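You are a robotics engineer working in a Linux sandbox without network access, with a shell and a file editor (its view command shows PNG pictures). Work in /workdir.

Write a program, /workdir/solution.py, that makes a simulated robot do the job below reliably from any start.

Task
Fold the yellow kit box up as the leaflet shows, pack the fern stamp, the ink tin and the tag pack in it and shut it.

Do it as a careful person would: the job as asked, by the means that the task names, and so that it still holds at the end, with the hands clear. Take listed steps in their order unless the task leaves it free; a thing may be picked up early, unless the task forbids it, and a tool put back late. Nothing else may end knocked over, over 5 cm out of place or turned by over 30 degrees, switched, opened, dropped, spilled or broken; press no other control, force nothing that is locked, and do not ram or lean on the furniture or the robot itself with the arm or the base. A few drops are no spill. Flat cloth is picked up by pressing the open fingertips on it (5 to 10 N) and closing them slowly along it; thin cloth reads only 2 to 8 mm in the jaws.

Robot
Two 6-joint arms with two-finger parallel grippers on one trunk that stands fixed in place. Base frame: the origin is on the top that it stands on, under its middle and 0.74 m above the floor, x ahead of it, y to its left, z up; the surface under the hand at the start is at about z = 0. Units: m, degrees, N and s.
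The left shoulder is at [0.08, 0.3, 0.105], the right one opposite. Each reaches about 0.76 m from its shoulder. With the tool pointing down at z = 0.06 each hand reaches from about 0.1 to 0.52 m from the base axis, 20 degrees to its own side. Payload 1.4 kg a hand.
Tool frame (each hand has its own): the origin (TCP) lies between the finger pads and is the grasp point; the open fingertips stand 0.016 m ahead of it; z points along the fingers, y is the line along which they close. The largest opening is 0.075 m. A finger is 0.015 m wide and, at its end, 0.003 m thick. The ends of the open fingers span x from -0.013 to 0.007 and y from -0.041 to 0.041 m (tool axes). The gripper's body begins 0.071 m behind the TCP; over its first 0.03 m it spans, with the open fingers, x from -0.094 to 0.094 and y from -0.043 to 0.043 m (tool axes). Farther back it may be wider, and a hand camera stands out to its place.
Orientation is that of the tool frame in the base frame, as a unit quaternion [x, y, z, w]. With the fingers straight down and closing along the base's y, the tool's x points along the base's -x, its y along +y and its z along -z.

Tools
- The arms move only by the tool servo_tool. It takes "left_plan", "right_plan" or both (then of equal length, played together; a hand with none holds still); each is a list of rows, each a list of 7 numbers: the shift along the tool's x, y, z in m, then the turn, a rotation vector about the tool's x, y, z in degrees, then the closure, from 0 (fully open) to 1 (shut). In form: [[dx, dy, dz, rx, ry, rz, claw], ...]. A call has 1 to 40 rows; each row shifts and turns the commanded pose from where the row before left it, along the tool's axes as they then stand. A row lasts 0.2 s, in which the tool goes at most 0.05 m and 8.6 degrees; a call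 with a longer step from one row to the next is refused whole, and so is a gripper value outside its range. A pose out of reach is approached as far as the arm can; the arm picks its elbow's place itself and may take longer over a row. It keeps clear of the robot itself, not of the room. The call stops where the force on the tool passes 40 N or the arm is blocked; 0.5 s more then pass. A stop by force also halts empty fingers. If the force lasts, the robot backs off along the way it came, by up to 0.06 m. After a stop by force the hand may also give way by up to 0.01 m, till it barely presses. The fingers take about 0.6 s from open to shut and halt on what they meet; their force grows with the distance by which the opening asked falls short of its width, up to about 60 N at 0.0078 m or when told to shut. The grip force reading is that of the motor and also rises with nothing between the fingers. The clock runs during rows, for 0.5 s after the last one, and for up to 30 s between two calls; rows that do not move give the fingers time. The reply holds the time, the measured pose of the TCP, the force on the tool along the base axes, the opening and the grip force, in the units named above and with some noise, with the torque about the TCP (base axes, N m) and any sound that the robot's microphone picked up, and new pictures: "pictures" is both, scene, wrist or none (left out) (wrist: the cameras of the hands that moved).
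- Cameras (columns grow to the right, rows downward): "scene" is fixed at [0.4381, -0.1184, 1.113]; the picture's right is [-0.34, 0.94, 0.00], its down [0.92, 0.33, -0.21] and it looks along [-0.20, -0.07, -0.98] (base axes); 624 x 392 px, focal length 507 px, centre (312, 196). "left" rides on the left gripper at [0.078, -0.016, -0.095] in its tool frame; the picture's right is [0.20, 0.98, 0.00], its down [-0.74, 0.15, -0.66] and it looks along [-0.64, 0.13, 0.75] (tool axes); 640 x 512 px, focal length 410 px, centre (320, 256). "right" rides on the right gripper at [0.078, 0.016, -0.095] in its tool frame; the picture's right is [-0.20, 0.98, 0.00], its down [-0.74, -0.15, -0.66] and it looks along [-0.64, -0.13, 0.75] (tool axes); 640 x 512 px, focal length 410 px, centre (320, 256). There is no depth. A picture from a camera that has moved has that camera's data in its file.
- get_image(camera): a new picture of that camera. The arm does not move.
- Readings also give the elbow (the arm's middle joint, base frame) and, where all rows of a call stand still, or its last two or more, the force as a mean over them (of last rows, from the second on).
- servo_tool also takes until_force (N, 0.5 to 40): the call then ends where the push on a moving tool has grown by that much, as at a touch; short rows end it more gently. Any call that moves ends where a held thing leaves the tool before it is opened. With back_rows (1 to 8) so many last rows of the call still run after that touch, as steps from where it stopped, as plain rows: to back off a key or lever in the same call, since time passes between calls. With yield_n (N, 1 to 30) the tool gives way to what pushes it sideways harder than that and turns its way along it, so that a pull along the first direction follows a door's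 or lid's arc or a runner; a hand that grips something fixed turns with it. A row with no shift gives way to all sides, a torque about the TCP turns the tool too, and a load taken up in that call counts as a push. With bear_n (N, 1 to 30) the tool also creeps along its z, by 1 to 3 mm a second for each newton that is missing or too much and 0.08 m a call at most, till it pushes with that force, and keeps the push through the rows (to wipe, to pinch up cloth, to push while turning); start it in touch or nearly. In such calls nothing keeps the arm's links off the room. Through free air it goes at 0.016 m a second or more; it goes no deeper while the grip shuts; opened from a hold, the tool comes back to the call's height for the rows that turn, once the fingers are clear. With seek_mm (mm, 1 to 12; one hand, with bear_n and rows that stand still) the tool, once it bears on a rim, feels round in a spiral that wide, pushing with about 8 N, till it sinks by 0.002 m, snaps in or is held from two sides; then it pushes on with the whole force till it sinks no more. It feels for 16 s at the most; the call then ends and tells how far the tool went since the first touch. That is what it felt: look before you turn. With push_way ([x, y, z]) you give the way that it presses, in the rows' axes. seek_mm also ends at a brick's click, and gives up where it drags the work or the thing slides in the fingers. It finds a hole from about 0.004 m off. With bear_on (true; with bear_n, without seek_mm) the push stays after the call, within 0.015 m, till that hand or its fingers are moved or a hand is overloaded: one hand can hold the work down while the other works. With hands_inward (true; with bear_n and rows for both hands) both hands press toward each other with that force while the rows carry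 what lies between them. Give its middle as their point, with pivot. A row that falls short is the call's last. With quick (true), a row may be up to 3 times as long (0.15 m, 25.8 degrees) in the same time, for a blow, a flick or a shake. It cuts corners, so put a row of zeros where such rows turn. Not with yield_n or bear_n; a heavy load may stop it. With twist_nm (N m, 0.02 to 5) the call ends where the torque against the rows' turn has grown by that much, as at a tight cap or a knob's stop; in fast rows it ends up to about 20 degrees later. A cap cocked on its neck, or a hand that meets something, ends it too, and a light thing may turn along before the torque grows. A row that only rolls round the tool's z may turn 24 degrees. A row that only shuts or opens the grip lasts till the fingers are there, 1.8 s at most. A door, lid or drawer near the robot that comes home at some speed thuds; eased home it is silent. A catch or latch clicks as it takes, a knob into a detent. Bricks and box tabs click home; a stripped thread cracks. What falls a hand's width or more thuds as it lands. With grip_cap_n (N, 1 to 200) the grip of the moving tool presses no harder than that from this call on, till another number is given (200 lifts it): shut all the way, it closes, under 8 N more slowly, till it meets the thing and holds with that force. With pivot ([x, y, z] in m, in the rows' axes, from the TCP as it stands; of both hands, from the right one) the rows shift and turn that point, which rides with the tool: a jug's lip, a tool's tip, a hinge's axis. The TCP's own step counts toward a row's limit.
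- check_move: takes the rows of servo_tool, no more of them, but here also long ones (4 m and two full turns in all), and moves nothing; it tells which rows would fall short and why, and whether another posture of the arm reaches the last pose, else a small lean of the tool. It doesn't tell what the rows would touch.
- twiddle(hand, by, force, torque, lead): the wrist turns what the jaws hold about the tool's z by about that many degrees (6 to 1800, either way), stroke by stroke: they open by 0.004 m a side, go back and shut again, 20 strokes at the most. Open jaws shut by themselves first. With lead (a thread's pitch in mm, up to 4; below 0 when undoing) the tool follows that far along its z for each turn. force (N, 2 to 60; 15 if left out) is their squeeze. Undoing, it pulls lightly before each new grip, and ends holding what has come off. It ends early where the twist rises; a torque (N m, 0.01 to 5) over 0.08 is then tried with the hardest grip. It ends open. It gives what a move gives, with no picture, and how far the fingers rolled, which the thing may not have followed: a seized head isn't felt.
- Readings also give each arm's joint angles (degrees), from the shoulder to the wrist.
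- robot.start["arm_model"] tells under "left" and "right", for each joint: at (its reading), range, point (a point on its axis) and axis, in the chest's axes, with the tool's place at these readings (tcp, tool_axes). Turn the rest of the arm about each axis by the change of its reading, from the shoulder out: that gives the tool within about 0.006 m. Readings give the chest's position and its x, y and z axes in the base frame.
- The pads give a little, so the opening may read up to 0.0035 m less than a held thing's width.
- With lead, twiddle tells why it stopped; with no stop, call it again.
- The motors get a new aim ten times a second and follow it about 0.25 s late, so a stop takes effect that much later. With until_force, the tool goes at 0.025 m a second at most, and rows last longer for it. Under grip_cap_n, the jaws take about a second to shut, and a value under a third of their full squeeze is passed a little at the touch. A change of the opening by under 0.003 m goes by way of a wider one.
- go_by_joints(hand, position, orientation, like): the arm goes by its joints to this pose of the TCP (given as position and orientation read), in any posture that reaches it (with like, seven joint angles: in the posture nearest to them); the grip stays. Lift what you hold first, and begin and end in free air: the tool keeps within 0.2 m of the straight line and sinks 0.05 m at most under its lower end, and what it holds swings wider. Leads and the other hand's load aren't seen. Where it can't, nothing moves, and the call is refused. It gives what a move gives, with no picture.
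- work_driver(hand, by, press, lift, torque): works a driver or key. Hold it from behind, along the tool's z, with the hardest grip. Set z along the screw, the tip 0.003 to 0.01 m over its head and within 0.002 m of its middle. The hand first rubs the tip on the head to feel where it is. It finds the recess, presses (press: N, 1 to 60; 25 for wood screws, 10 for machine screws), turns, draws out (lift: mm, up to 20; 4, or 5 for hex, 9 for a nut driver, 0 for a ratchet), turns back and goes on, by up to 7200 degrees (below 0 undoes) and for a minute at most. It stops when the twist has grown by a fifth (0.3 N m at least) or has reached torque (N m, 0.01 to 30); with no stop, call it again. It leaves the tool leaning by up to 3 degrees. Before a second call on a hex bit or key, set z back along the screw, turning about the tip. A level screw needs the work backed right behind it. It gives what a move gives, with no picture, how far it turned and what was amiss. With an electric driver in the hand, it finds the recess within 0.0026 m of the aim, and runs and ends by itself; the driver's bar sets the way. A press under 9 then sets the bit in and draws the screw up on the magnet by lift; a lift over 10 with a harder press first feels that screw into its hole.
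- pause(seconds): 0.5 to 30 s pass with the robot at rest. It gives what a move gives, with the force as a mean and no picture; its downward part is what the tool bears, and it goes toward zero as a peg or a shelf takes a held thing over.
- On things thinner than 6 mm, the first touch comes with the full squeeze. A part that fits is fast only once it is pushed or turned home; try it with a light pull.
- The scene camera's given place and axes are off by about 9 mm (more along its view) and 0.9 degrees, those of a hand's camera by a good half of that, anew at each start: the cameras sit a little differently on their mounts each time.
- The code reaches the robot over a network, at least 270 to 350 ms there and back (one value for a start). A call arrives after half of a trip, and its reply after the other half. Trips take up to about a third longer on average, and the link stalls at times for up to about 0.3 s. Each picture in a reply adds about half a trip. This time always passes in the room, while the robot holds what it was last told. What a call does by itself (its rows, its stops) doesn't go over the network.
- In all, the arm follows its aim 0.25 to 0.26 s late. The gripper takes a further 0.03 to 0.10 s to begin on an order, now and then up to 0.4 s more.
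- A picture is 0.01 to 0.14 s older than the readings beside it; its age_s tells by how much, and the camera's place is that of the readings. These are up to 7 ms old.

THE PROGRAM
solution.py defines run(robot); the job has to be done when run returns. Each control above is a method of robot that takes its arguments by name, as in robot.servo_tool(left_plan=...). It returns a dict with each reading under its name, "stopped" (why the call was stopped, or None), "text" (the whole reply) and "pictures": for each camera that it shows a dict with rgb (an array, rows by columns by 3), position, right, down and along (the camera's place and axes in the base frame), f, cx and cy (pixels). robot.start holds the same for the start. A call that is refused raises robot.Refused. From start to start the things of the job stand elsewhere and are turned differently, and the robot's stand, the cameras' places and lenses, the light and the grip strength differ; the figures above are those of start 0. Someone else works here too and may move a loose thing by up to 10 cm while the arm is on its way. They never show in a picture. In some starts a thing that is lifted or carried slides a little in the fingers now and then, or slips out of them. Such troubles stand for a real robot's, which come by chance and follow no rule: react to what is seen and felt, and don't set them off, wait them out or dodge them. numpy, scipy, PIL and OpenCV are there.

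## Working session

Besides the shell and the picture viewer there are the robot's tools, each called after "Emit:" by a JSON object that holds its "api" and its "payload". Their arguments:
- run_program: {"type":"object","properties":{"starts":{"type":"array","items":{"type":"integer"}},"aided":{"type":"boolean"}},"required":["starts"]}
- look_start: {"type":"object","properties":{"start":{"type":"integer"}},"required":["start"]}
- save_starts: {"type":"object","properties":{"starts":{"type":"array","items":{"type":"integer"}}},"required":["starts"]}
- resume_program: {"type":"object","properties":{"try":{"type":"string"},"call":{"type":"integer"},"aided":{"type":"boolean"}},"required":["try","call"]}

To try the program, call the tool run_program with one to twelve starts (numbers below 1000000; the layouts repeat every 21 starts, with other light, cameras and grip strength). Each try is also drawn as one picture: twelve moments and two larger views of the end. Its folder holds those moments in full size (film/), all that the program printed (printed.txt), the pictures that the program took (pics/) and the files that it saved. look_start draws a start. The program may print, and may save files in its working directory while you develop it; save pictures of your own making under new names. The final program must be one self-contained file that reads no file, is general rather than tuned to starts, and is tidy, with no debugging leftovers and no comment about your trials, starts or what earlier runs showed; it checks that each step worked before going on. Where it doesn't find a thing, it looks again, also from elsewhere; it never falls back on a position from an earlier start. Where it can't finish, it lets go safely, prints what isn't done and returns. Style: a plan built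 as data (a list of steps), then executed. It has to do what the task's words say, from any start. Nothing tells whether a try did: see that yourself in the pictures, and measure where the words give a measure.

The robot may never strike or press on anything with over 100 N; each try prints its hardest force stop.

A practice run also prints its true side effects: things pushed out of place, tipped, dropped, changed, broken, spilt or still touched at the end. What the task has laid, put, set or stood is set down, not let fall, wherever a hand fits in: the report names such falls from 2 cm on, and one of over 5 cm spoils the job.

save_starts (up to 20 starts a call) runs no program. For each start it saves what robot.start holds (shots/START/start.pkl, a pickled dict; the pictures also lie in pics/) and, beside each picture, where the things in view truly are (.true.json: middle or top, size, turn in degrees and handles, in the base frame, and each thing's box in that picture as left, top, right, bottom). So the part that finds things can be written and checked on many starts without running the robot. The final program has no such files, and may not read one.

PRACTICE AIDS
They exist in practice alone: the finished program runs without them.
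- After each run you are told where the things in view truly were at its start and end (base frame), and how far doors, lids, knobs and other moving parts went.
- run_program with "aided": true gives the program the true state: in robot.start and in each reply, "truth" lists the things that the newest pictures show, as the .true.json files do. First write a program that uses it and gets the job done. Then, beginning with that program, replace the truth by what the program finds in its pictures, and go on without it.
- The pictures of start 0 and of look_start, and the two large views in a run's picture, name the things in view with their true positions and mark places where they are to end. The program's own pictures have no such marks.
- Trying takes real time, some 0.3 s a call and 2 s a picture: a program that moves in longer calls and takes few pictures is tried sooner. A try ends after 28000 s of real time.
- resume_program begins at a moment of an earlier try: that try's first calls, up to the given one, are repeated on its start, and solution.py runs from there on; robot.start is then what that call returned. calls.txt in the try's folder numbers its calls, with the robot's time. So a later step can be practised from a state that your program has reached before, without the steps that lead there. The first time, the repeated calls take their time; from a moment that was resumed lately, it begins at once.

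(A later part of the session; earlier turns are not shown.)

```bash
cd /workdir && cat dev/e3.py dev/e4.py dev/e7.py; for r in 018 019 020 023; do echo "## $r"; tail -n 22 runs/${r}*/out.txt | cut -c1-200; done; sed -n '/^def touch/,$p' dev/lib1.py
```

```text
def main(g):
    o,B=boxpose(g.r)
    rng=np.random.default_rng(1)
    def T(p,R,claw,f=0):
        R=B@R
        return (o+B@np.array(p)/1000-R@[0,f*.0375*(1-claw),.016],R,claw)
    home={'right':([.25,-.55,.16],frame([.1,-.1,-1],-X)),'left':([.38,.28,.2],frame([.3,0,-1],-X))}
    g.play('up',**{h:g.joint(h,*home[h]) for h in HANDS})
    for h in ('right','left'):
        s=SIDE[h]
        g.play('mid',**{h:g.joint(h,*T([0,100 if s>0 else -60,150],frame([0.2,-.4*s,-1],[-.3,s,0]),0))},pictures='wrist')
        n=0
        while n<13:
            p=[rng.uniform(-110,110),rng.uniform(-130,130)+100*(s>0),rng.uniform(60,120)]
            a=rng.uniform(0,360)
            R=frame([*rng.uniform(-.6,.6,2),-1],Rz(a)@X)
            cam=np.array(p)+R@[78,0,-111];d=R@[-.8,0,.6]
            hit=cam-(R@[-.45,0,.9])*cam[2]/(R@[-.45,0,.9])[2]
            t=T(p,R,0);q,m=ik(h,*t[:2])
            if m<5 or q[1]<-15 or abs(hit[0])>100 or not -150<hit[1]<260:continue
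            g.play('view',**{h:g.joint(h,*t)},pictures='wrist');n+=1
        g.play('mid',**{h:g.joint(h,*T([0,100 if s>0 else -60,170],frame([0.2,-.45*s,-1],[-.3,s,0]),0))})
        g.play('up',**{h:g.joint(h,*home[h])})
def main(g):
    o,B=g.box;yaw=np.degrees(np.arctan2(B[1,0],B[0,0]))
    g.go('up',right=([250,-450,160],frame([.1,0,-1],-X),75),left=([330,300,200],frame([.3,0,-1],-X),75))
    c=np.array([0,50,0]);p0=o+B@c;p1=np.array([350,-70,0]);turn=-90-yaw
    R0=Rz(35-turn/2)@frame(-Z,-X)
    g.go('over',right=tip(p0+40*Z,R0,75))
    z=touch(g,dict(right=lambda z:tip(p0+z*Z,R0,75)))['right'];print(z)
    z-=12
    pm=np.array([360,p0[1],0])
    g.mv('press',right=tip(p0+z*Z,R0,75))
    g.mv('drag',right=tip(pm+z*Z,R0,75),v=10)
    g.mv('turn',right=tip(pm+z*Z,Rz(turn/2)@R0,75),v=10,w=4,pictures='scene')
    g.mv('turn',right=tip(p1+z*Z,Rz(turn)@R0,75),v=10,w=4)
    g.mv('up',right=tip(p1+80*Z,Rz(turn)@R0,75),pictures='scene')
def main(g):
    T=BX(g)
    R=lambda x,z,F=(0,0,0):push('right',T([x,-60,z],[.08,.35,-1],-X),F)
    A=lambda a,n=6,t=2:R(86.8+48*cos(a)+6,-15+48*sin(a),Ry(-a)@[-n*max(0,cos(a)),0,t])
    g.go('over',right=R(152,40))
    for top in(15,30,45,60,90,120):
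        g.mv('in',right=[R(152,-17),A(0,t=0)],v=10)
        g.mv(f'lift{top}',right=[A(a) for a in np.arange(0,top+1,7.5)],v=10,pictures='wrist')
        g.mv('off',right=[R(152,max(10,-15+48*sin(top)))],v=20)
    g.mv('wait',right=[R(152,35)]*40)
## 018
:: box=283,-87,2,y-44,t0
#8 away t=31 | l 308,198,183 e3,-2,-1 r0,0,0 F1.4,-0.9,1.2 w75 g0   ::
#9 over t=33 | r 355,-157,29 e-1,0,1 r0,0,-1 F-2.0,-0.3,-0.1 w75 g0   ::
#10 press t=35 | r 356,-158,0 e3,0,37 r0,-2,0 F-1.5,3.1,21.2 w74 g0   ::
#11 close t=42 | r 359,-160,-1 e5,-1,37 r0,-2,0 F0.0,0.1,19.2 w61 g12   :: box=285,-89,2,y-44,t0
#12 rock8 t=43 | r 359,-159,4 e5,1,33 r1,-1,1 F1.5,0.2,17.6 w61 g10   :: RS=9.4
#13 rock12 t=45 | r 358,-159,6 e8,-1,32 r1,-2,1 F2.3,-1.2,16.4 w60 g14   :: RS=14.4
#14 rock16 t=46 | r 358,-158,8 e11,-3,32 r0,-3,1 F1.6,0.3,16.6 w59 g12   :: RS=19.6
#15 rock22 t=48 | r 355,-156,10 e13,-4,31 r-1,-3,2 F-0.8,0.2,18.0 w53 g0   :: box=285,-88,2,y-44,t0 RS=7.3
#16 rock30 t=49 | r 349,-151,8 e12,-4,27 r-1,-4,1 F-1.5,0.6,12.5 w30 g0   :: box=286,-90,2,y-43,t0
#17 open t=51 | r 364,-164,21 e13,-9,19 r-3,-4,0 F1.2,-0.2,7.2 w74 g0   :: box=287,-91,2,y-43,t0
#18 up t=54 | r 352,-158,71 e-1,-3,-5 r0,1,0 F0.4,-1.2,0.2 w75 g0   :: box=283,-89,2,y-44,t0
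#19 wait t=59 | r 352,-157,71 e-1,-2,-5 r0,1,0 F0.4,-0.1,-1.1 w75 g0   ::
## 019
#20 over t=60 | r 356,-164,32 e-2,-3,3 r0,0,0 F-0.2,-1.1,-1.2 w75 g0   ::
#21 press t=63 | r 357,-161,0 e3,-1,30 r1,-2,0 F0.7,-0.5,15.3 w75 g0   :: box=283,-88,2,y-44,t0
#22 close t=64 | r 354,-159,0 e4,-1,29 r2,-1,0 F0.5,-1.3,15.1 w65 g14   :: box=283,-89,2,y-44,t0 RS=7.6
#23 close t=65 | r 354,-159,0 e4,-1,29 r2,-1,0 F1.4,-1.0,15.6 w65 g13   ::
#24 rock15 t=67 | r 353,-157,8 e7,-1,23 r0,-2,1 F0.2,1.1,13.3 w50 g0   :: box=281,-85,2,y-44,t0 RS=9.5
#25 rock30 t=70 | r 343,-147,2 e6,0,17 r0,-3,1 F-2.4,1.2,6.9 w0 g12   :: box=286,-91,2,y-43,t0
#26 rock40 t=72 | r 343,-146,2 e10,-6,19 r-2,-3,1 F0.3,-1.1,6.2 w0 g12   ::
#27 rock20 t=73 | r 344,-148,2 e4,2,18 r0,-3,1 F-3.0,2.6,13.3 w0 g12   ::
#28 rock0 t=75 | r 345,-148,2 e-3,4,12 r1,0,0 F-2.0,1.7,5.7 w0 g12   ::
#29 rock0 t=76 | r 344,-147,2 e1,1,12 r1,0,0 F1.1,0.3,5.6 w0 g11   ::
#30 open t=77 | r 344,-149,3 e-7,7,13 r2,1,0 F-2.9,2.0,5.1 w40 g0   :: box=295,-106,2,y-40,t0 RS=8.6
#31 shut t=79 | r 346,-149,3 e3,-2,12 r1,-1,0 F1.7,0.8,7.8 w16 g3   ::
#32 wait t=88 | r 345,-148,3 e3,-1,12 r1,-1,0 F-1.0,-0.6,6.9 w0 g2   ::
#33 open t=89 | r 349,-152,3 e-3,4,12 r1,-1,0 F-2.5,1.0,6.7 w40 g0   :: box=297,-109,2,y-40,t0 RS=7.2
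#34 shut t=90 | r 347,-149,3 e5,-2,12 r0,-1,0 F1.3,-0.2,8.7 w15 g0   :: box=295,-107,2,y-40,t0
#35 bend15 t=92 | r 345,-148,3 e5,-2,10 r-1,-1,0 F0.4,1.5,4.5 w0 g42   :: box=297,-109,2,y-39,t0
#36 open t=93 | r 356,-158,5 e4,-1,9 r0,-1,0 F-0.9,0.1,4.5 w40 g0   :: box=293,-105,2,y-40,t0
#37 shut t=95 | r 347,-149,2 e4,-2,11 r0,-1,0 F-0.4,-0.2,6.6 w1 g2   :: box=296,-108,2,y-39,t0
#38 bend30 t=96 | r 346,-148,3 e8,-4,13 r-1,-2,1 F-0.8,-0.8,4.0 w0 g0   ::
#39 open t=98 | r 359,-160,10 e10,-6,11 r-2,-3,0 F0.9,-0.5,6.5 w40 g0   :: box=295,-108,2,y-39,t0
#40 up t=101 | r 339,-147,67 e-2,-2,-7 r-1,1,0 F-0.1,0.4,-1.0 w40 g0   :: box=294,-107,2,y-40,t0
#41 wait t=110 | r 339,-147,67 e-1,-2,-6 r-1,0,0 F-0.9,1.1,-1.1 w40 g0   ::
## 020
#44 press t=99 | r 348,-153,-1 e6,0,43 r1,-2,0 F0.8,-0.3,26.0 w75 g0   ::
#45 close t=101 | r 345,-150,-1 e7,0,42 r2,-2,0 F2.8,-0.9,22.7 w65 g17   :: box=277,-80,2,y-45,t0 RS=11.4
#46 close t=102 | r 345,-150,-1 e7,0,42 r2,-2,0 F2.5,-2.5,23.0 w65 g16   ::
#47 rock3 t=104 | r 346,-151,2 e-1,6,41 r3,0,0 F0.8,0.7,23.9 w65 g16   :: RS=17.7
#48 rock6 t=106 | r 346,-151,4 e3,4,40 r3,-1,0 F0.6,-0.3,23.4 w64 g16   :: RS=21.7
#49 rock9 t=108 | r 345,-150,6 e6,2,40 r2,-2,1 F0.1,-0.4,22.1 w62 g15   :: RS=26.5
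#50 rock12 t=109 | r 345,-150,7 e9,0,40 r1,-3,1 F2.0,0.0,23.3 w59 g14   :: RS=31.1
#51 rock15 t=111 | r 350,-154,8 e17,-8,39 r-2,-5,1 F2.5,-2.7,18.0 w46 g9   :: RS=33.0
#52 open t=112 | r 349,-157,14 e1,-4,-1 r-1,0,0 F0.4,1.0,-0.7 w75 g0   :: box=272,-76,2,y-45,t0 RS=13.1
#53 up t=114 | r 349,-153,59 e0,0,-2 r-1,0,0 F-0.3,0.1,0.2 w75 g0   ::
>> cap 20 from 11.4: [2.2 14.6 17.7 w64.8 g16 F24] [5.2 17.7 21.7 w64.3 g16 F23] [8.7 21.4 26.5 w62.4 g15 F22] [11.7 24.8 31.1 w59.4 g14 F23] [13.0 26.1 33.0 w46.2 g9 F18] -> 13.1
#54 over t=115 | r 347,-148,54 e2,1,5 r0,-1,0 F0.2,0.4,1.0 w75 g0   ::
#55 press t=118 | r 343,-149,0 e2,0,32 r1,-1,0 F1.1,0.2,20.2 w75 g0   ::
#56 close t=120 | r 340,-147,1 e3,0,31 r2,-1,0 F2.6,0.6,18.3 w66 g14   :: RS=13.2
#57 close t=120 | r 340,-147,1 e3,0,31 r2,-1,0 F3.0,-0.5,18.2 w66 g14   ::
#58 rock3 t=122 | r 340,-147,3 e-4,4,30 r2,1,0 F-0.3,0.1,19.6 w66 g11   :: RS=18.5
#59 rock6 t=123 | r 340,-147,4 e-1,3,29 r2,0,0 F-0.3,0.3,18.9 w65 g9   :: RS=22.6
#60 rock9 t=125 | r 341,-147,6 e2,1,29 r1,-1,1 F0.1,0.0,14.4 w62 g9   :: RS=27.0
#61 rock12 t=128 | r 344,-148,7 e9,-3,28 r-1,-3,1 F0.0,-2.7,14.0 w44 g14   :: box=270,-72,2,y-46,t0 RS=28.6
#62 open t=130 | r 344,-153,12 e0,-4,-1 r-1,0,0 F0.8,-0.3,-0.4 w75 g0   :: box=267,-69,2,y-46,t0 RS=13.5
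#63 up t=131 | r 342,-151,56 e-2,-2,-4 r-1,1,0 F-1.3,0.1,-0.3 w75 g0   ::
>> cap 13 from 13.2: [2.0 15.2 18.5 w65.9 g11 F20] [5.2 18.4 22.6 w65.3 g9 F19] [8.2 21.8 27.0 w61.8 g9 F14] [9.8 23.0 28.6 w44.3 g14 F14] -> 13.5
## 023
:: box=198,-11,2,y-51,t0 RS=79.9
#122 in t=279 | r 237,-60,24 e5,-8,9 r-1,-1,0 F4.6,-3.2,4.5 w0 g42   :: RBE=-1.9 RFE=-1.9 RS=136.7
#123 back t=282 | r 271,-100,28 e1,0,2 r-1,-1,0 F-0.9,0.7,0.7 w0 g42   :: RBE=0 RFE=0 RS=79.9
#124 in t=284 | r 238,-62,22 e7,-9,7 r-1,0,0 F2.2,-2.8,5.3 w0 g43   :: RBE=-1.9 RFE=-1.9 RS=136.5
#125 back t=288 | r 270,-101,29 e1,-1,3 r-1,-1,0 F-0.8,0.4,-0.2 w0 g43   :: RBE=0 RFE=0 RS=79.9
#126 in t=290 | r 236,-61,24 e4,-8,8 r-1,0,0 F3.2,-3.1,6.8 w0 g42   :: RBE=-2.8 RFE=-2.7 RS=137.6
#127 pause20 t=310   :: box=197,-11,2,y-51,t0 RBE=-6.9 RFE=-6.7 RS=139.4
#128 back t=314 | r 272,-101,28 e2,-1,2 r-1,-1,0 F0.0,-0.2,-0.7 w0 g43   :: RBE=0 RFE=0 RS=82.2
#129 in t=317 | r 236,-60,22 e6,-10,21 r-1,0,-1 F3.4,-5.1,14.8 w0 g42   :: RBE=-5.6 RFE=-5.5 RS=140.0
#130 pause5 t=323   :: RBE=-19.6 RFE=-19.3 RS=145.0
#131 back t=326 | r 271,-101,29 e1,-2,4 r-1,-1,0 F-0.8,0.5,-0.6 w0 g43   :: RBE=-6.6 RFE=-6.3 RS=85.9
#132 in t=329 | r 235,-60,20 e6,-10,20 r-1,-1,-1 F3.7,-3.4,15.1 w0 g42   :: RBE=-11.2 RFE=-10.9 RS=142.2
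#133 pause20 t=350   :: RBE=-27.1 RFE=-26.6 RS=147.4
#134 back t=353 | r 271,-101,27 e1,-1,2 r-1,-1,0 F-0.8,0.3,1.0 w0 g41   :: RBE=-12.5 RFE=-12.2 RS=87.9
#135 in t=356 | r 236,-58,18 e4,-5,33 r0,0,-1 F3.3,-4.6,20.8 w0 g42   :: RBE=-20.0 RFE=-19.9 RS=146.0
#136 pause5 t=362   :: RBE=-39.5 RFE=-39.0 RS=151.4
#137 back t=365 | r 271,-101,28 e1,-1,2 r-1,-1,0 F0.4,0.4,0.7 w0 g42   :: RBE=-18.9 RFE=-18.6 RS=89.9
def touch(g,T,z0=14,depth=10):
    "T={h:z->pose}; returns commanded z of contact"
    g.mv('near',**{h:f(z0) for h,f in T.items()})
    r=g.mv('touch',**{h:f(-depth) for h,f in T.items()},v=5)
    return {h:-depth+(pose(r,h)[0]+pose(r,h)[1]@[0,0,16]-g.cmd[h][0]-g.cmd[h][1]@[0,0,16])[2]+.3 for h in T}
def wait(g,t):
    g.r=g.robot.pause(seconds=t);g.n+=1;g.note(f'pause{t}',[])
```

```bash
cd /workdir && grep '>>' runs/020*/out.txt | cut -c1-420;  head -30 runs/020*/out.txt | cut -c1-160; for r in 021 022; do echo "## $r"; cat runs/${r}*/out.txt | grep '>>' | cut -c1-520;  cat runs/${r}*/out.txt | head -24| cut -c1-160; done; ls runs/021*; head -c 1500 runs/021*/calls.txt
```

```text
>> cap 7 from 7.9: [2.5 10.7 12.9 w64.0 g8 F14] [5.4 13.6 16.5 w63.7 g6 F13] [8.5 16.8 20.5 w63.5 g5 F14] [11.4 19.4 23.8 w60.5 g6 F13] [14.4 22.5 27.9 w59.9 g5 F12] [16.7 23.2 28.9 w56.7 g5 F11] [13.3 8.9 10.7 w38.9 g0 F10] -> 10.7
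>> cap 13 from 10.9: [1.6 13.6 16.4 w66.2 g12 F19] [4.7 16.7 20.3 w65.9 g10 F17] [7.9 19.8 24.4 w62.4 g9 F17] [10.5 22.2 27.5 w54.0 g8 F10] -> 11.2
>> cap 20 from 11.4: [2.2 14.6 17.7 w64.8 g16 F24] [5.2 17.7 21.7 w64.3 g16 F23] [8.7 21.4 26.5 w62.4 g15 F22] [11.7 24.8 31.1 w59.4 g14 F23] [13.0 26.1 33.0 w46.2 g9 F18] -> 13.1
>> cap 13 from 13.2: [2.0 15.2 18.5 w65.9 g11 F20] [5.2 18.4 22.6 w65.3 g9 F19] [8.2 21.8 27.0 w61.8 g9 F14] [9.8 23.0 28.6 w44.3 g14 F14] -> 13.5
:: box=283,-89,2,y-44,t0 RS=7.3
#20 over t=60 | r 357,-163,51 e-1,-2,3 r0,-1,0 F0.6,-0.6,-1.1 w75 g0   ::
#21 press t=63 | r 358,-161,0 e3,-1,24 r1,-1,0 F1.0,0.7,15.0 w75 g0   ::
#22 close t=65 | r 355,-159,1 e3,0,23 r1,-1,0 F1.0,-0.2,11.9 w64 g10   :: box=284,-89,2,y-44,t0 RS=7.9
#23 close t=66 | r 355,-159,1 e3,0,23 r1,-1,0 F2.0,0.0,13.1 w64 g10   ::
#24 rock3 t=67 | r 355,-159,3 e0,3,22 r2,0,0 F1.5,0.5,13.6 w64 g8   :: RS=12.9
#25 rock6 t=68 | r 355,-159,5 e2,2,22 r2,0,0 F1.0,0.4,13.0 w64 g6   :: RS=16.5
#26 rock9 t=70 | r 355,-158,6 e3,1,21 r1,-1,0 F0.3,-0.3,14.0 w64 g5   :: RS=20.5
#27 rock12 t=71 | r 355,-158,8 e5,0,21 r1,-1,0 F1.7,0.7,12.7 w60 g6   :: box=283,-88,2,y-44,t0 RS=23.8
#28 rock15 t=73 | r 354,-158,9 e7,-2,22 r0,-2,1 F1.3,-0.4,12.0 w60 g5   :: RS=27.9
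#29 rock18 t=74 | r 354,-157,11 e9,-3,22 r0,-2,1 F1.3,-0.4,11.0 w57 g5   :: box=283,-87,2,y-44,t0 RS=28.9
#30 rock21 t=76 | r 351,-154,9 e8,-2,20 r0,-2,1 F0.7,-0.1,9.5 w39 g0   :: RS=10.7
#31 open t=77 | r 357,-165,19 e1,-6,-1 r-1,0,0 F-0.1,-0.7,-0.2 w75 g0   :: box=282,-87,2,y-44,t0
#32 up t=79 | r 358,-163,61 e0,-2,0 r0,-1,0 F-1.0,0.0,0.3 w75 g0   ::
>> cap 7 from 7.9: [2.5 10.7 12.9 w64.0 g8 F14] [5.4 13.6 16.5 w63.7 g6 F13] [8.5 16.8 20.5 w63.5 g5 F14] [11.4 19.4 23.8 w60.5 g6 F13] [14.4 22.5 27.9 w59.9 g5
#33 over t=80 | r 359,-159,52 e3,0,4 r0,-1,0 F-0.5,0.4,0.5 w75 g0   ::
#34 press t=83 | r 354,-159,0 e3,-1,32 r0,-1,0 F2.1,-0.6,19.5 w75 g0   ::
#35 close t=84 | r 351,-157,0 e3,-1,31 r2,-1,0 F2.0,-0.5,17.5 w67 g14   :: box=282,-88,2,y-44,t0 RS=10.9
#36 close t=85 | r 351,-157,0 e3,-1,31 r2,-1,0 F2.0,0.1,18.1 w67 g14   ::
#37 rock3 t=87 | r 352,-157,3 e-3,4,30 r2,1,0 F1.5,-0.4,18.7 w66 g12   :: RS=16.4
#38 rock6 t=88 | r 352,-157,4 e0,3,30 r2,0,0 F0.4,1.0,17.2 w66 g10   :: RS=20.3
#39 rock9 t=90 | r 352,-157,6 e3,1,29 r1,-1,1 F-0.5,-0.6,17.3 w62 g9   :: box=282,-87,2,y-44,t0 RS=24.4
#40 rock12 t=92 | r 353,-158,7 e8,-2,29 r0,-2,1 F-0.3,-1.5,9.6 w54 g8   :: box=281,-85,2,y-44,t0 RS=27.5
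#41 open t=93 | r 357,-163,12 e1,-5,-2 r-1,0,0 F0.0,-1.0,0.6 w75 g0   :: box=276,-80,2,y-45,t0 RS=11.2
#42 up t=95 | r 355,-159,59 e-2,0,-1 r0,0,0 F-1.5,-2.2,-0.4 w75 g0   ::
>> cap 13 from 10.9: [1.6 13.6 16.4 w66.2 g12 F19] [4.7 16.7 20.3 w65.9 g10 F17] [7.9 19.8 24.4 w62.4 g9 F17] [10.5 22.2 27.5 w54.0 g8 F10] -> 11.2
#43 over t=96 | r 353,-155,53 e3,-2,5 r0,-1,0 F0.7,-0.7,0.5 w75 g0   ::
#44 press t=99 | r 348,-153,-1 e6,0,43 r1,-2,0 F0.8,-0.3,26.0 w75 g0   ::
#45 close t=101 | r 345,-150,-1 e7,0,42 r2,-2,0 F2.8,-0.9,22.7 w65 g17   :: box=277,-80,2,y-45,t0 RS=11.4
#46 close t=102 | r 345,-150,-1 e7,0,42 r2,-2,0 F2.5,-2.5,23.0 w65 g16   ::
## 021
:: box=267,-69,2,y-46,t0 RS=13.5
#64 over t=132 | r 340,-144,52 e1,0,3 r0,0,0 F0.2,0.8,0.6 w75 g0   ::
#65 press t=135 | r 337,-144,1 e4,-1,31 r1,-1,0 F0.8,-0.9,17.2 w75 g0   ::
#66 close t=137 | r 335,-141,1 e4,-1,31 r1,-1,0 F1.9,-0.5,16.5 w65 g10   :: box=268,-69,2,y-46,t0 RS=14.0
#67 rock10 t=139 | r 336,-142,7 e6,-1,29 r0,-2,1 F0.5,0.8,15.1 w55 g4   :: box=266,-67,2,y-46,t0 RS=24.6
#68 rock20 t=141 | r 335,-140,11 e14,-10,30 r-2,-3,1 F1.9,-1.3,14.6 w51 g4   :: box=266,-66,2,y-46,t0 RS=35.0
#69 rock30 t=143 | r 332,-137,13 e17,-16,32 r-4,-4,1 F1.2,-2.1,13.9 w44 g5   :: box=263,-61,2,y-47,t0 RS=36.7
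#70 rock40 t=144 | r 330,-135,17 e19,-22,38 r-7,-5,2 F1.9,-2.9,12.0 w44 g6   :: RS=47.0
#71 rock45 t=145 | r 329,-134,18 e18,-24,40 r-8,-5,3 F3.5,-3.8,11.1 w44 g5   :: RS=52.1
#72 rock35 t=147 | r 331,-136,16 e18,-20,37 r-7,-6,2 F1.6,0.2,14.8 w44 g6   :: box=262,-61,2,y-47,t0 RS=43.8
#73 rock25 t=148 | r 333,-138,13 e18,-16,33 r-5,-6,1 F1.2,0.3,16.0 w44 g6   :: RS=34.2
#74 rock15 t=150 | r 335,-139,9 e15,-11,32 r-3,-5,0 F0.8,-0.5,17.9 w44 g6   :: RS=24.3
#75 rock5 t=151 | r 336,-141,5 e10,-6,32 r-1,-4,0 F2.1,0.3,18.5 w44 g5   :: RS=14.4
#76 rock0 t=152 | r 336,-141,3 e12,-8,32 r-1,-4,-1 F1.3,-1.2,17.2 w44 g5   :: box=262,-61,2,y-47,t1 RS=8.5
#77 rock10 t=154 | r 335,-140,7 e13,-8,31 r-1,-4,0 F1.6,-0.7,17.1 w44 g6   :: box=262,-61,2,y-47,t0 RS=17.7
#78 rock20 t=155 | r 334,-138,10 e17,-13,32 r-3,-4,1 F2.0,-1.2,16.0 w44 g5   :: RS=27.2
#79 rock30 t=157 | r 332,-137,14 e18,-18,35 r-5,-5,2 F2.2,-1.6,12.9 w44 g5   :: RS=37.0
#80 rock20 t=158 | r 334,-138,11 e17,-13,32 r-4,-5,1 F1.8,-0.5,15.4 w44 g5   :: RS=28.6
#81 rock10 t=159 | r 335,-140,7 e13,-8,31 r-3,-5,0 F0.7,0.1,18.3 w44 g5   :: RS=19.3
#82 rock0 t=161 | r 336,-140,3 e12,-7,33 r-1,-4,-1 F0.2,-2.1,16.9 w44 g5   :: box=262,-61,2,y-47,t1 RS=8.7
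#83 open t=162 | r 337,-147,12 e-2,-3,-1 r-1,0,0 F-0.6,0.5,0.4 w75 g0   :: box=261,-60,2,y-47,t0 RS=17.5
#84 to t=164 | r 325,-129,11 e3,-4,4 r-1,-1,0 F-0.5,-0.2,0.8 w57 g0   :: box=258,-57,2,y-48,t0 RS=18.2
#85 shut t=165 | r 322,-126,9 e3,-4,1 r0,-1,0 F1.7,-0.4,0.9 w30 g0   :: box=247,-44,2,y-51,t0 RS=19.3
#86 shut t=166 | r 320,-121,15 e-1,2,17 r1,1,-2 F2.9,-1.8,10.8 w12 g29   :: box=237,-41,2,y-49,t0 RS=31.0
## 022
:: box=198,-11,2,y-52,t0 RS=68.2
#106 up t=212 | r 255,-84,80 e1,-2,0 r-1,0,0 F1.5,0.2,-0.7 w40 g0   ::
#107 over t=214 | l 130,78,40 e3,-2,0 r0,0,0 F0.9,-1.6,0.8 w75 g0 | r 281,-115,84 e2,-1,4 r0,-1,0 F-0.9,-0.6,0.2 w0 g43   ::
#108 hold t=217 | l 120,101,5 e5,-15,25 r-4,-1,0 F1.7,3.1,24.7 w74 g0 | r 274,-106,26 e3,-2,6 r0,-1,0 F0.2,-0.6,0.7 w0 g43   ::
#109 a70 t=219 | r 262,-95,30 e0,-2,-3 r-1,0,0 F0.1,0.4,-0.7 w0 g42   ::
#110 a90 t=220 | r 255,-87,33 e1,-4,-5 r-1,1,0 F0.4,-1.1,-0.5 w0 g42   :: RS=77.1
#111 a110 t=222 | r 250,-80,33 e3,-6,-4 r-1,0,0 F0.5,-2.1,-0.5 w0 g42   :: RS=90.8
#112 a130 t=223 | r 244,-72,32 e4,-8,0 r-2,0,0 F2.5,-2.8,0.4 w0 g42   :: RS=108.1
#114 back t=257 | r 270,-101,29 e1,0,3 r-1,-1,0 F-0.8,0.7,0.3 w0 g42   :: box=198,-11,2,y-51,t0 RS=68.2
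#115 in t=259 | r 242,-72,32 e3,-7,0 r-2,0,0 F2.2,-2.2,1.2 w0 g42   :: RS=110.4
#116 a145 t=260 | r 241,-66,28 e5,-7,2 r-1,-1,0 F2.0,-1.3,2.2 w0 g42   :: RS=122.9
#117 a160 t=262 | r 238,-62,24 e6,-7,6 r-1,-1,0 F2.5,-2.1,4.9 w0 g42   :: RS=135.1
#118 a175 t=263 | r 237,-61,23 e7,-9,13 r-1,-1,0 F1.6,-2.5,9.0 w0 g42   :: RBE=-3.6 RFE=-3.6 RS=138.0
#119 a190 t=265 | r 236,-60,21 e7,-9,21 r-1,-1,-1 F2.5,-3.2,12.3 w0 g42   :: RBE=-8.3 RFE=-8.2 RS=140.9
#120 back t=268 | r 270,-101,30 e2,0,4 r-1,-1,0 F-0.1,0.0,0.8 w0 g43   :: RBE=0 RFE=0 RS=80.0
#121 wait t=277 | r 270,-101,30 e2,0,4 r-1,-1,0 F0.3,-0.6,0.6 w0 g42   :: RS=79.9
calls.txt
film
film.png
log.pkl
out.txt
pics
printed.txt
solution.py
1 1.9 s servo_tool
2 5.3 s servo_tool
3 11.5 s servo_tool
4 13.2 s servo_tool
5 20.8 s servo_tool
6 22.4 s servo_tool
7 28.4 s servo_tool
8 30.6 s servo_tool
9 32.6 s servo_tool
10 35.2 s servo_tool
11 41.9 s servo_tool
12 43.3 s servo_tool
13 45.0 s servo_tool
14 46.3 s servo_tool
15 47.8 s servo_tool
16 49.1 s servo_tool
17 50.9 s servo_tool
18 53.9 s servo_tool
19 58.7 s servo_tool
20 60.3 s servo_tool
21 63.1 s servo_tool
22 64.7 s servo_tool
23 65.7 s servo_tool
24 67.3 s servo_tool
25 68.5 s servo_tool
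26 69.7 s servo_tool
27 71.4 s servo_tool
28 72.6 s servo_tool
29 74.3 s servo_tool
30 76.0 s servo_tool
31 77.2 s servo_tool
32 78.7 s servo_tool
33 79.8 s servo_tool
34 82.8 s servo_tool
35 84.4 s servo_tool
36 85.4 s servo_tool
37 87.0 s servo_tool
38 88.2 s servo_tool
39 89.9 s servo_tool
40 91.6 s servo_tool
41 93.3 s servo_tool
42 94.8 s servo_tool
43 95.8 s servo_tool
44 99.0 s servo_tool
45 100.6 s servo_tool
46 101.6 s servo_tool
47 103.7 s servo_tool
48 105.6 s servo_tool
49 107.5 s servo_tool
50 108.7 s servo_tool
51 110.8 s servo_tool
52 112.5 s servo_tool
53 114.0 s servo_tool
54 115.0 s servo_tool
55 118.0 s servo_tool
56 119.5 s servo_tool
57 120.5 s servo_tool
58 122.1 s servo_tool
59 123.4 s servo_tool
60 125.3 s servo_tool
61 128.1 s servo_tool
62 129.8 s servo_tool
63 131.3 s servo_tool
64 132.3 s servo_tool
65 135.1 s servo_tool
66 136.7 s servo_tool
67 138.8 s servo_tool
68 140.7 s servo_tool
69 142.6 s servo_tool
70 144.1 s servo_tool
71 145.3 s serv
```

```bash
cd /workdir && for r in 010 011 012 013 016 017; do echo "## $r"; sed -n '/^def main/,/^def run/p' runs/${r}*/solution.py | cut -c1-200 | head -22; tail -n 16 runs/${r}*/out.txt | cut -c1-190; done
```

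```text
## 010
def main(g):
    o,B=g.box;yaw=np.degrees(np.arctan2(B[1,0],B[0,0]))
    g.go('up',right=([250,-450,160],frame([.1,0,-1],-X),75),left=([330,300,200],frame([.3,0,-1],-X),75))
    c=np.array([0,50,0]);p0=o+B@c;p1=np.array([350,-70,0]);turn=-90-yaw
    R0=Rz(35-turn/2)@frame(-Z,-X)
    g.go('over',right=tip(p0+40*Z,R0,75))
    z=touch(g,dict(right=lambda z:tip(p0+z*Z,R0,75)))['right'];print(z)
    z-=12
    pm=np.array([360,p0[1],0])
    g.mv('press',right=tip(p0+z*Z,R0,75))
    g.mv('drag',right=tip(pm+z*Z,R0,75),v=10)
    g.mv('turn',right=tip(pm+z*Z,Rz(turn/2)@R0,75),v=10,w=4,pictures='scene')
    g.mv('turn',right=tip(p1+z*Z,Rz(turn)@R0,75),v=10,w=4)
    g.mv('up',right=tip(p1+80*Z,Rz(turn)@R0,75),pictures='scene')
:: box=281,-190,2,y10,t0
#1 up t=2 | l 334,301,184 e0,1,0 r0,0,0 F0.6,0.3,-0.1 w75 | r 253,-453,142 e1,-2,-2 r-1,0,0 F-0.1,-1.0,0.4 w75   ::
#2 over t=5 | r 272,-140,44 e0,1,4 r0,0,0 F-0.3,0.4,0.5 w75   ::
#3 near t=6 | r 273,-139,18 e1,2,4 r0,0,0 F-0.4,0.6,0.7 w75   ::
#4 touch t=8 | r 273,-138,3 e1,2,13 r0,0,0 F1.6,2.7,11.3 w75   ::
3.1006406791198655
#5 press t=9 | r 274,-138,3 e1,2,12 r0,0,0 F0.5,-0.2,12.0 w75   ::
#6 drag t=12 | r 345,-145,3 e-14,-4,12 r-1,2,-1 F-3.9,0.2,5.7 w75   :: box=345,-197,2,y14,t0
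#7 turn t=15 | r 354,-141,3 e-6,0,11 r0,1,2 F-1.7,0.3,7.7 w75   :: box=352,-200,2,y14,t0 L=1
#8 turn t=19 | r 341,-83,5 e-9,-13,14 r-1,2,1 F-1.1,-2.6,6.7 w75   :: box=369,-158,2,y15,t0
#9 up t=21 | r 350,-71,71 e0,-1,-9 r-1,1,0 F-0.7,-0.5,-1.0 w75   :: box=370,-158,2,y15,t0
## 011
def main(g):
    canon(g)
    T=W(g)
    P=lambda h,y,z:T(h,[0,y,z],[0,-sin(15),-cos(15)],-X,75,1)
    g.go('over',**{h:P(h,145,30) for h in HANDS},pictures='both')
    z0=touch(g,{h:(lambda z,h=h:P(h,145,z)) for h in HANDS});print(z0)
    g.mv('in',**{h:[P(h,145,z0[h]-2),P(h,115,z0[h]-2)] for h in HANDS},v=5)
    arc=lambda h,a,r:P(h,86.8+r*cos(a),z0[h]+r*sin(a))
    g.mv('lift',**{h:[arc(h,a,28) for a in(10,20,30)] for h in HANDS},v=5,pictures='wrist')
    g.mv('lift',**{h:[arc(h,a,28) for a in(40,50,60)] for h in HANDS},v=5,pictures='wrist')
    g.mv('lift',**{h:[arc(h,a,28) for a in(70,80,90)] for h in HANDS},v=5,pictures='both')
    g.mv('off',**{h:P(h,145,30) for h in HANDS},v=10,pictures='both')
#1 up t=2 | l 334,301,184 e0,1,0 r0,0,0 F0.5,0.3,-0.1 w0 | r 253,-452,143 e1,-2,-1 r0,0,0 F-0.3,-0.8,0.2 w0   ::
#2 over t=5 | l 237,-80,35 e0,-1,5 r0,0,0 F0.1,0.2,0.6 w0 | r 315,-244,31 e1,-2,1 r0,-1,0 F-1.1,-0.5,-0.1 w0   ::
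#3 shove t=12 | l 375,-80,32 e-3,-2,2 r0,0,0 F-0.9,0.5,-0.5 w0 | r 299,-242,26 e-3,0,-4 r0,1,0 F-0.8,-0.6,-0.3 w0   :: box=294,-187,2,y3,t0 L=1
#4 over t=13 | l 228,-95,24 e1,-1,-6 r1,0,0 F1.2,-1.2,0.2 w0 | r 357,-218,30 e-1,1,0 r0,0,0 F-0.3,-0.1,-0.2 w0   ::
#5 shove t=21 | l 391,1,27 e-4,-1,-3 r0,1,0 F0.1,-0.2,-1.1 w0 | r 263,-126,24 e-1,-4,-6 r-1,0,0 F0.3,0.2,-1.4 w0   :: box=284,-108,2,y-31,t0 L=0 LF=1
#6 over t=22 | l 254,-4,28 e-1,0,-2 r0,0,0 F0.7,-0.5,-0.1 w0 | r 342,-161,29 e-2,0,-1 r0,0,0 F-1.1,-0.3,0.7 w0   ::
#7 shove t=28 | l 371,16,27 e-3,-2,-3 r0,1,0 F-0.4,-0.8,-0.8 w0 | r 284,-142,24 e-2,-3,-6 r-1,0,0 F0.8,-0.6,-1.0 w0   :: box=283,-87,2,y-44,t0
#8 over t=30 | l 207,-10,37 e2,1,-3 r0,0,0 F0.2,-1.0,0.5 w75 | r 360,-163,40 e-1,0,0 r0,0,0 F-1.6,-0.7,0.7 w75   ::
#9 near t=32 | l 206,-13,26 e1,-1,2 r-1,0,0 F0.9,0.8,0.5 w75 | r 364,-162,28 e2,0,4 r0,-1,0 F-0.2,-0.4,1.3 w75   ::
#10 touch t=34 | l 205,-12,16 e1,-1,16 r-1,0,0 F-0.7,3.1,13.6 w75 | r 364,-163,9 e2,0,10 r0,-1,0 F1.2,0.9,5.5 w75   ::
{'left': np.float64(6.468334127617456), 'right': np.float64(-0.22058693283470882)}
#11 in t=36 | l 208,-14,12 e-17,18,-2 r3,3,-1 F-3.2,3.2,3.9 w75 | r 353,-151,8 e13,-8,1 r-2,-3,0 F2.8,-1.0,2.6 w75   ::
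#12 lift t=38 | l 225,-34,29 e-4,1,-1 r0,1,-1 F-1.0,0.7,-0.7 w75 | r 336,-144,16 e-1,-5,-7 r-1,0,0 F-0.5,0.5,-1.1 w75   :: box=272,-78,2,y-46,t0
#13 lift t=40 | l 234,-43,42 e-3,-1,1 r-1,0,0 F-0.5,0.1,-0.9 w75 | r 330,-136,28 e0,-4,-5 r-1,0,0 F-0.1,0.0,-1.0 w75   ::
#14 lift t=42 | l 244,-52,45 e-2,0,0 r-1,0,0 F-1.0,-0.1,0.2 w75 | r 323,-125,33 e3,-2,-5 r-1,0,0 F1.4,0.9,0.4 w75   ::
#15 off t=44 | l 206,-11,38 e2,0,-2 r0,0,0 F1.0,-0.3,0.4 w75 | r 361,-163,42 e-1,-1,3 r0,0,0 F-1.6,-1.1,-0.4 w75   ::
## 012
def main(g):
    T=W(g);h='right'
    g.go('away',left=([300,200,200],frame([.3,0,-1],-X),75))
    for amax in(20,40):
        def P(a,w,z=0,F=12,y=70):
            c=np.array([0,86.8,0])+Rx(a)@[0,y-86.8,0];c[2]=z
            return push(h,T(h,c,[0,sin(a-2),-cos(a-2)],-X,w,-1),[0,0,-F],1 if a else 0)
        g.go('over',right=P(0,75,30,0))
        g.mv('press',right=P(0,75,3),v=8,pictures='wrist')
        g.mv('close',right=[P(0,75-d,3,y=70+d/2) for d in(4,8,12,16)],v=8,pictures='wrist')
        g.mv('rock',right=[P(a,59-a*.4,3,y=78+a*.4) for a in(4,8,12,16,20)],v=8,pictures='wrist')
        if amax>20:g.mv('rock',right=[P(a,49,3,y=86) for a in(25,30,35,40)],v=8,pictures='wrist')
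        g.mv('open',right=P(amax,75,3,y=86),v=8,pictures='wrist')
        g.mv('up',right=P(amax,75,40,0,y=86),v=8)
        T=W(g)
:: box=283,-87,2,y-44,t0
#1 away t=31 | l 309,199,187 e4,0,3 r0,-1,0 F0.6,-0.7,0.5 w75   ::
#2 over t=33 | r 360,-158,35 e0,3,6 r1,0,0 F-0.8,0.3,0.1 w75   ::
#3 press t=35 | r 363,-157,1 e5,4,18 r1,-1,0 F0.2,1.4,7.5 w74   ::
#4 close t=37 | r 363,-157,1 e5,4,18 r1,-1,0 F1.5,0.7,7.3 w60   :: box=285,-89,2,y-44,t0
#5 rock t=38 | r 362,-156,10 e8,4,19 r2,-2,1 F1.1,0.8,6.8 w51   :: RS=1
#6 open t=40 | r 370,-165,13 e7,4,19 r1,-2,1 F-1.3,-0.1,7.5 w75   :: box=284,-89,2,y-43,t0
#7 up t=42 | r 371,-169,51 e1,2,-1 r1,1,0 F0.1,-0.3,-1.6 w75   :: box=284,-89,2,y-44,t0
#8 over t=44 | r 364,-162,37 e3,2,8 r1,0,0 F-1.8,-1.3,-0.7 w75   ::
#9 press t=46 | r 364,-160,1 e4,3,18 r1,-1,0 F-0.2,-0.6,6.5 w75   ::
#10 close t=48 | r 363,-159,1 e4,4,18 r1,-1,0 F-0.7,0.3,4.5 w60   :: box=286,-91,2,y-43,t0
#11 rock t=50 | r 362,-158,10 e7,4,19 r2,-2,1 F0.4,0.3,4.9 w51   ::
#12 rock t=52 | r 359,-155,17 e11,-1,26 r-1,-2,1 F-0.2,0.7,7.9 w48   ::
#13 open t=53 | r 366,-163,25 e10,-1,25 r-1,-3,1 F-1.7,1.0,9.2 w74   ::
#14 up t=56 | r 367,-167,62 e0,2,-1 r1,1,0 F-0.6,-1.2,-0.1 w75   :: box=286,-92,2,y-43,t0
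## 013
def main(g):
    T=W(g);h='right'
    g.go('away',left=([300,200,200],frame([.3,0,-1],-X),75))
    for F0,a0 in((15,-3),(30,-3)):
        def P(a,w,z=0,F=F0,y=60):
            c=np.array([0,y,z])
            return push(h,T(h,c,[0,sin(a+a0),-cos(a+a0)],-X,w,-1),[0,0,-F],1 if a else 0)
        g.go('over',right=P(0,75,30,0))
        g.mv('press',right=P(0,75,3),v=8,pictures='wrist')
        g.mv('close',right=[P(0,75-d,3,y=60+d/2) for d in(4,8,12)],v=8,pictures='wrist')
        g.mv('rock',right=[P(a,63-a*.6,3,y=66+a*.6) for a in(3,6,9)],v=8,pictures='wrist')
        g.mv('rock',right=[P(a,63-a*.6,3,y=66+a*.6) for a in(14,20)],v=8,pictures='wrist')
        g.mv('rock',right=[P(a,47,3,y=86) for a in(25,30,35,40)],v=8,pictures='wrist')
        g.mv('open',right=P(40,75,3,y=86),v=8,pictures='wrist')
        g.mv('up',right=P(40,75,40,0,y=86),v=8)
        T=W(g)
#2 over t=33 | r 353,-150,34 e0,4,6 r1,0,0 F-1.8,-0.1,0.1 w75 g0   ::
#3 press t=35 | r 356,-150,1 e5,5,24 r2,-1,0 F-0.4,1.7,9.8 w74 g0   ::
#4 close t=36 | r 358,-151,1 e7,4,23 r1,-2,0 F1.4,-0.9,8.1 w63 g4   :: box=282,-85,2,y-44,t0
#5 rock t=38 | r 358,-151,4 e6,6,21 r2,-1,0 F0.5,0.7,9.8 w57 g0   ::
#6 rock t=40 | r 355,-148,9 e8,6,24 r2,-2,1 F0.8,1.2,11.3 w51 g0   ::
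#7 rock t=42 | r 352,-147,15 e9,2,31 r0,-3,1 F-1.1,0.2,10.7 w47 g0   :: box=283,-86,2,y-44,t0
#8 open t=43 | r 360,-154,23 e8,4,30 r-1,-3,2 F-2.5,3.1,13.6 w74 g0   ::
#9 up t=46 | r 367,-164,64 e1,4,2 r1,0,0 F-0.6,-0.2,0.2 w75 g0   :: box=283,-87,2,y-44,t0
#10 over t=48 | r 355,-152,35 e1,2,7 r1,-1,0 F-1.7,0.4,0.0 w75 g0   ::
#11 press t=50 | r 355,-151,0 e7,5,45 r1,-3,0 F-1.8,2.1,20.4 w75 g0   ::
#12 close t=52 | r 356,-151,0 e9,4,45 r1,-3,0 F-0.9,-1.2,19.4 w65 g10   :: box=282,-86,2,y-44,t0 RS=1
#13 rock t=54 | r 357,-152,4 e9,6,43 r3,-2,1 F2.2,1.2,21.2 w60 g15   :: box=281,-85,2,y-44,t0 RS=11
#14 rock t=56 | r 357,-151,8 e20,1,46 r1,-6,2 F-0.5,0.4,20.8 w50 g0   :: box=280,-82,2,y-44,t0 RS=0
#15 rock t=58 | r 353,-147,13 e27,-8,59 r-4,-8,3 F-2.0,0.9,25.2 w46 g0   ::
#16 open t=59 | r 362,-156,22 e25,-5,58 r-5,-8,3 F-2.2,2.4,24.8 w74 g0   ::
#17 up t=63 | r 365,-165,60 e-1,2,-2 r1,1,0 F0.4,1.5,0.2 w75 g0   :: box=279,-82,2,y-44,t0
## 016
def main(g):
    T=BX(g)
    L=lambda z,F:push('left',T([55,65,z],[.25,-.55,-1],-X),F)
    g.mv('up',left=T([-50,55,40],[.3,-.4,-1],-X))
    g.go('over',left=L(40,[0,0,0]))
    g.mv('hold',left=[L(0,[0,0,0]),L(3,[0,0,-10])],v=10)
    R=lambda x,z:T([x,-60,z],[-.1,.35,-1],-Y,75,-1)
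    g.go('over',right=R(148,40))
    g.mv('in',right=[R(148,-7),R(122,-7)],v=10,pictures='wrist')
    g.mv('lift',right=[R(120,6)],v=10)
    g.mv('lift',right=[R(110,16)],v=10,pictures='wrist')
    g.mv('off',right=[R(150,12)],v=20)
    g.mv('again',right=[R(148,-7),R(122,-7),R(120,6),R(110,16),R(98,24)],v=10,pictures='wrist')
    g.mv('off',right=[R(150,20)],v=20)
    g.mv('again',right=[R(148,-7),R(122,-7),R(120,6),R(110,16),R(98,24),R(80,30)],v=10,pictures='wrist')
    g.mv('off',right=[R(150,30)],v=20)
    g.mv('wait',right=[R(150,30)]*15)
    g.mv('again',right=[R(145,0),R(120,6),R(110,16),R(98,24),R(80,30),R(62,26)],v=10,pictures='wrist')
    g.mv('off',right=[R(150,30)],v=20)
    g.mv('again',right=[R(140,10),R(114,15),R(102,20),R(85,30),R(62,26),R(50,10)],v=10,pictures='wrist')
    g.mv('off',right=[R(60,35),R(150,35)],v=20,pictures='wrist')
    g.mv('wait',right=[R(150,35)]*15)
#7 over t=22 | r 449,-252,48 e-2,0,4 r0,0,0 F-2.3,-0.4,-0.6 w75 g0   ::
#8 in t=24 | r 446,-252,5 e19,2,8 r0,-4,0 F2.9,0.6,3.7 w75 g0   ::
#9 lift t=26 | r 425,-254,6 e1,0,-3 r0,0,0 F-1.0,0.6,-0.3 w75 g0   ::
#10 lift t=27 | r 416,-255,17 e2,0,-2 r0,0,0 F0.8,-0.2,0.5 w75 g0   ::
#11 off t=29 | r 452,-252,18 e-2,0,3 r0,0,0 F-0.6,-0.3,-0.1 w75 g0   ::
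#12 again t=32 | r 405,-256,24 e3,-1,-4 r0,0,0 F0.7,-0.7,0.5 w75 g0   :: box=338,-199,2,y4,t0
#13 off t=34 | r 451,-253,26 e-3,-1,2 r0,0,0 F-2.7,-0.1,0.4 w75 g0   ::
#14 again t=37 | r 387,-258,33 e4,-1,-1 r0,0,0 F0.8,-1.0,0.5 w75 g0   :: box=337,-199,2,y4,t0
#15 off t=39 | r 453,-253,37 e-1,-1,3 r0,0,0 F-1.0,0.1,0.1 w75 g0   ::
#16 wait t=43 | r 453,-253,37 e-1,-1,3 r0,0,0 F-1.2,0.4,-1.0 w75 g0   ::
#17 again t=47 | r 365,-259,29 e-1,-1,-1 r0,0,0 F0.8,0.1,-0.2 w75 g0   ::
#18 off t=49 | r 449,-253,34 e-4,-1,1 r0,0,0 F-2.3,0.2,-0.6 w75 g0   ::
#19 again t=53 | r 354,-260,14 e0,-1,0 r0,0,0 F1.9,0.0,-0.6 w75 g0   ::
#20 off t=55 | r 452,-251,43 e-2,1,4 r0,0,0 F-1.1,0.6,0.8 w75 g0   ::
#21 wait t=59 | r 452,-251,43 e-1,1,5 r0,0,0 F-0.9,0.0,-1.3 w75 g0   ::
#22 wait t=68 | r 453,-252,43 e-1,1,5 r0,0,0 F-0.9,-0.3,-1.1 w75 g0   ::
## 017
def main(g):
    T=BX(g)
    R=lambda x,z,F=(0,0,0):push('right',T([x,-60,z],[.08,.35,-1],-X),F)
    A=lambda a,n=6,t=2:R(86.8+48*cos(a)+6,-15+48*sin(a),Ry(-a)@[-n*max(0,cos(a)),0,t])
    g.go('over',right=R(152,40))
    for top in(15,30,45,60,90,120):
        g.mv('in',right=[R(152,-17),A(0,t=0)],v=10)
        g.mv(f'lift{top}',right=[A(a) for a in np.arange(0,top+1,7.5)],v=10,pictures='wrist')
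        g.mv('off',right=[R(152,max(10,-15+48*sin(top)))],v=20)
    g.mv('wait',right=[R(152,35)]*40)
RESUME=b"\x80\x04\x95\xd9\x01\x00\x00\x00\x00\x00\x00}\x94(\x8c\x03cmd\x94}\x94(\x8c\x04left\x94\x8c\x16numpy._core.multiarray\x94\x8c\x0c_reconstruct\x94\x93\x94\x8c\x05numpy\x94\x8c\x07ndarray\x94\x
#12 in t=34 | r 467,-250,-18 e21,-2,-2 r0,-5,0 F4.7,-0.6,1.7 w0 g40   :: box=329,-193,2,y-1,t0
#13 lift30 t=36 | r 460,-253,-6 e17,-4,-13 r-1,-4,0 F3.1,-0.8,-2.3 w0 g40   :: box=324,-191,5,y-4,t3 BW=2.6 LBE=2.4 RBE=2.1 RS=6.3
#14 off t=37 | r 491,-251,12 e-2,-2,2 r0,0,0 F-2.6,0.8,0.4 w0 g40   :: box=324,-191,2,y-4,t0 BW=0 LBE=0 RBE=0 RS=0
#15 in t=40 | r 459,-250,-20 e14,-2,-4 r0,-3,0 F4.3,-2.2,-0.3 w0 g40   ::
#16 lift45 t=42 | r 457,-250,6 e16,0,-9 r0,-3,0 F4.1,-0.2,-1.8 w0 g39   :: box=323,-191,7,y-5,t4 BW=3.8 LBE=3.6 RBE=3.2 RS=6.0
#17 off t=44 | r 493,-248,22 e-1,1,3 r0,0,0 F0.6,-0.2,0.5 w0 g40   :: box=323,-191,2,y-5,t0 BW=0 LBE=0 RBE=0 RS=0
#18 in t=47 | r 457,-248,-19 e12,0,-3 r0,-2,0 F0.7,-0.8,-0.7 w0 g40   ::
#19 lift60 t=49 | r 443,-250,18 e5,1,-4 r0,-1,0 F1.8,0.2,0.0 w0 g40   :: box=321,-190,2,y-6,t0
#20 off t=51 | r 493,-250,28 e-1,-1,1 r0,0,0 F-0.8,0.2,-0.4 w0 g40   ::
#21 in t=54 | r 454,-248,-20 e9,0,-5 r0,-2,0 F0.2,0.1,-0.9 w0 g40   :: RS=1.6
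#22 lift90 t=57 | r 423,-251,30 e1,1,-3 r0,1,0 F1.2,-0.7,-0.1 w0 g40   :: box=320,-190,2,y-6,t0 RS=0
#23 off t=59 | r 492,-250,36 e-1,-1,3 r0,0,0 F-2.2,-0.4,-1.3 w0 g40   ::
#24 in t=62 | r 453,-249,-22 e7,-1,-6 r0,-1,0 F1.0,0.2,-1.5 w0 g40   :: RS=1.6
#25 lift120 t=66 | r 400,-252,21 e0,3,-3 r0,1,0 F2.2,-0.3,-0.2 w0 g40   :: box=319,-189,2,y-7,t0 RS=0
#26 off t=68 | r 491,-250,29 e-3,-1,3 r0,0,0 F-2.0,-0.2,-0.5 w0 g39   ::
#27 wait t=77 | r 492,-250,37 e-2,0,2 r0,0,0 F-0.7,-0.4,0.0 w0 g40   ::
```

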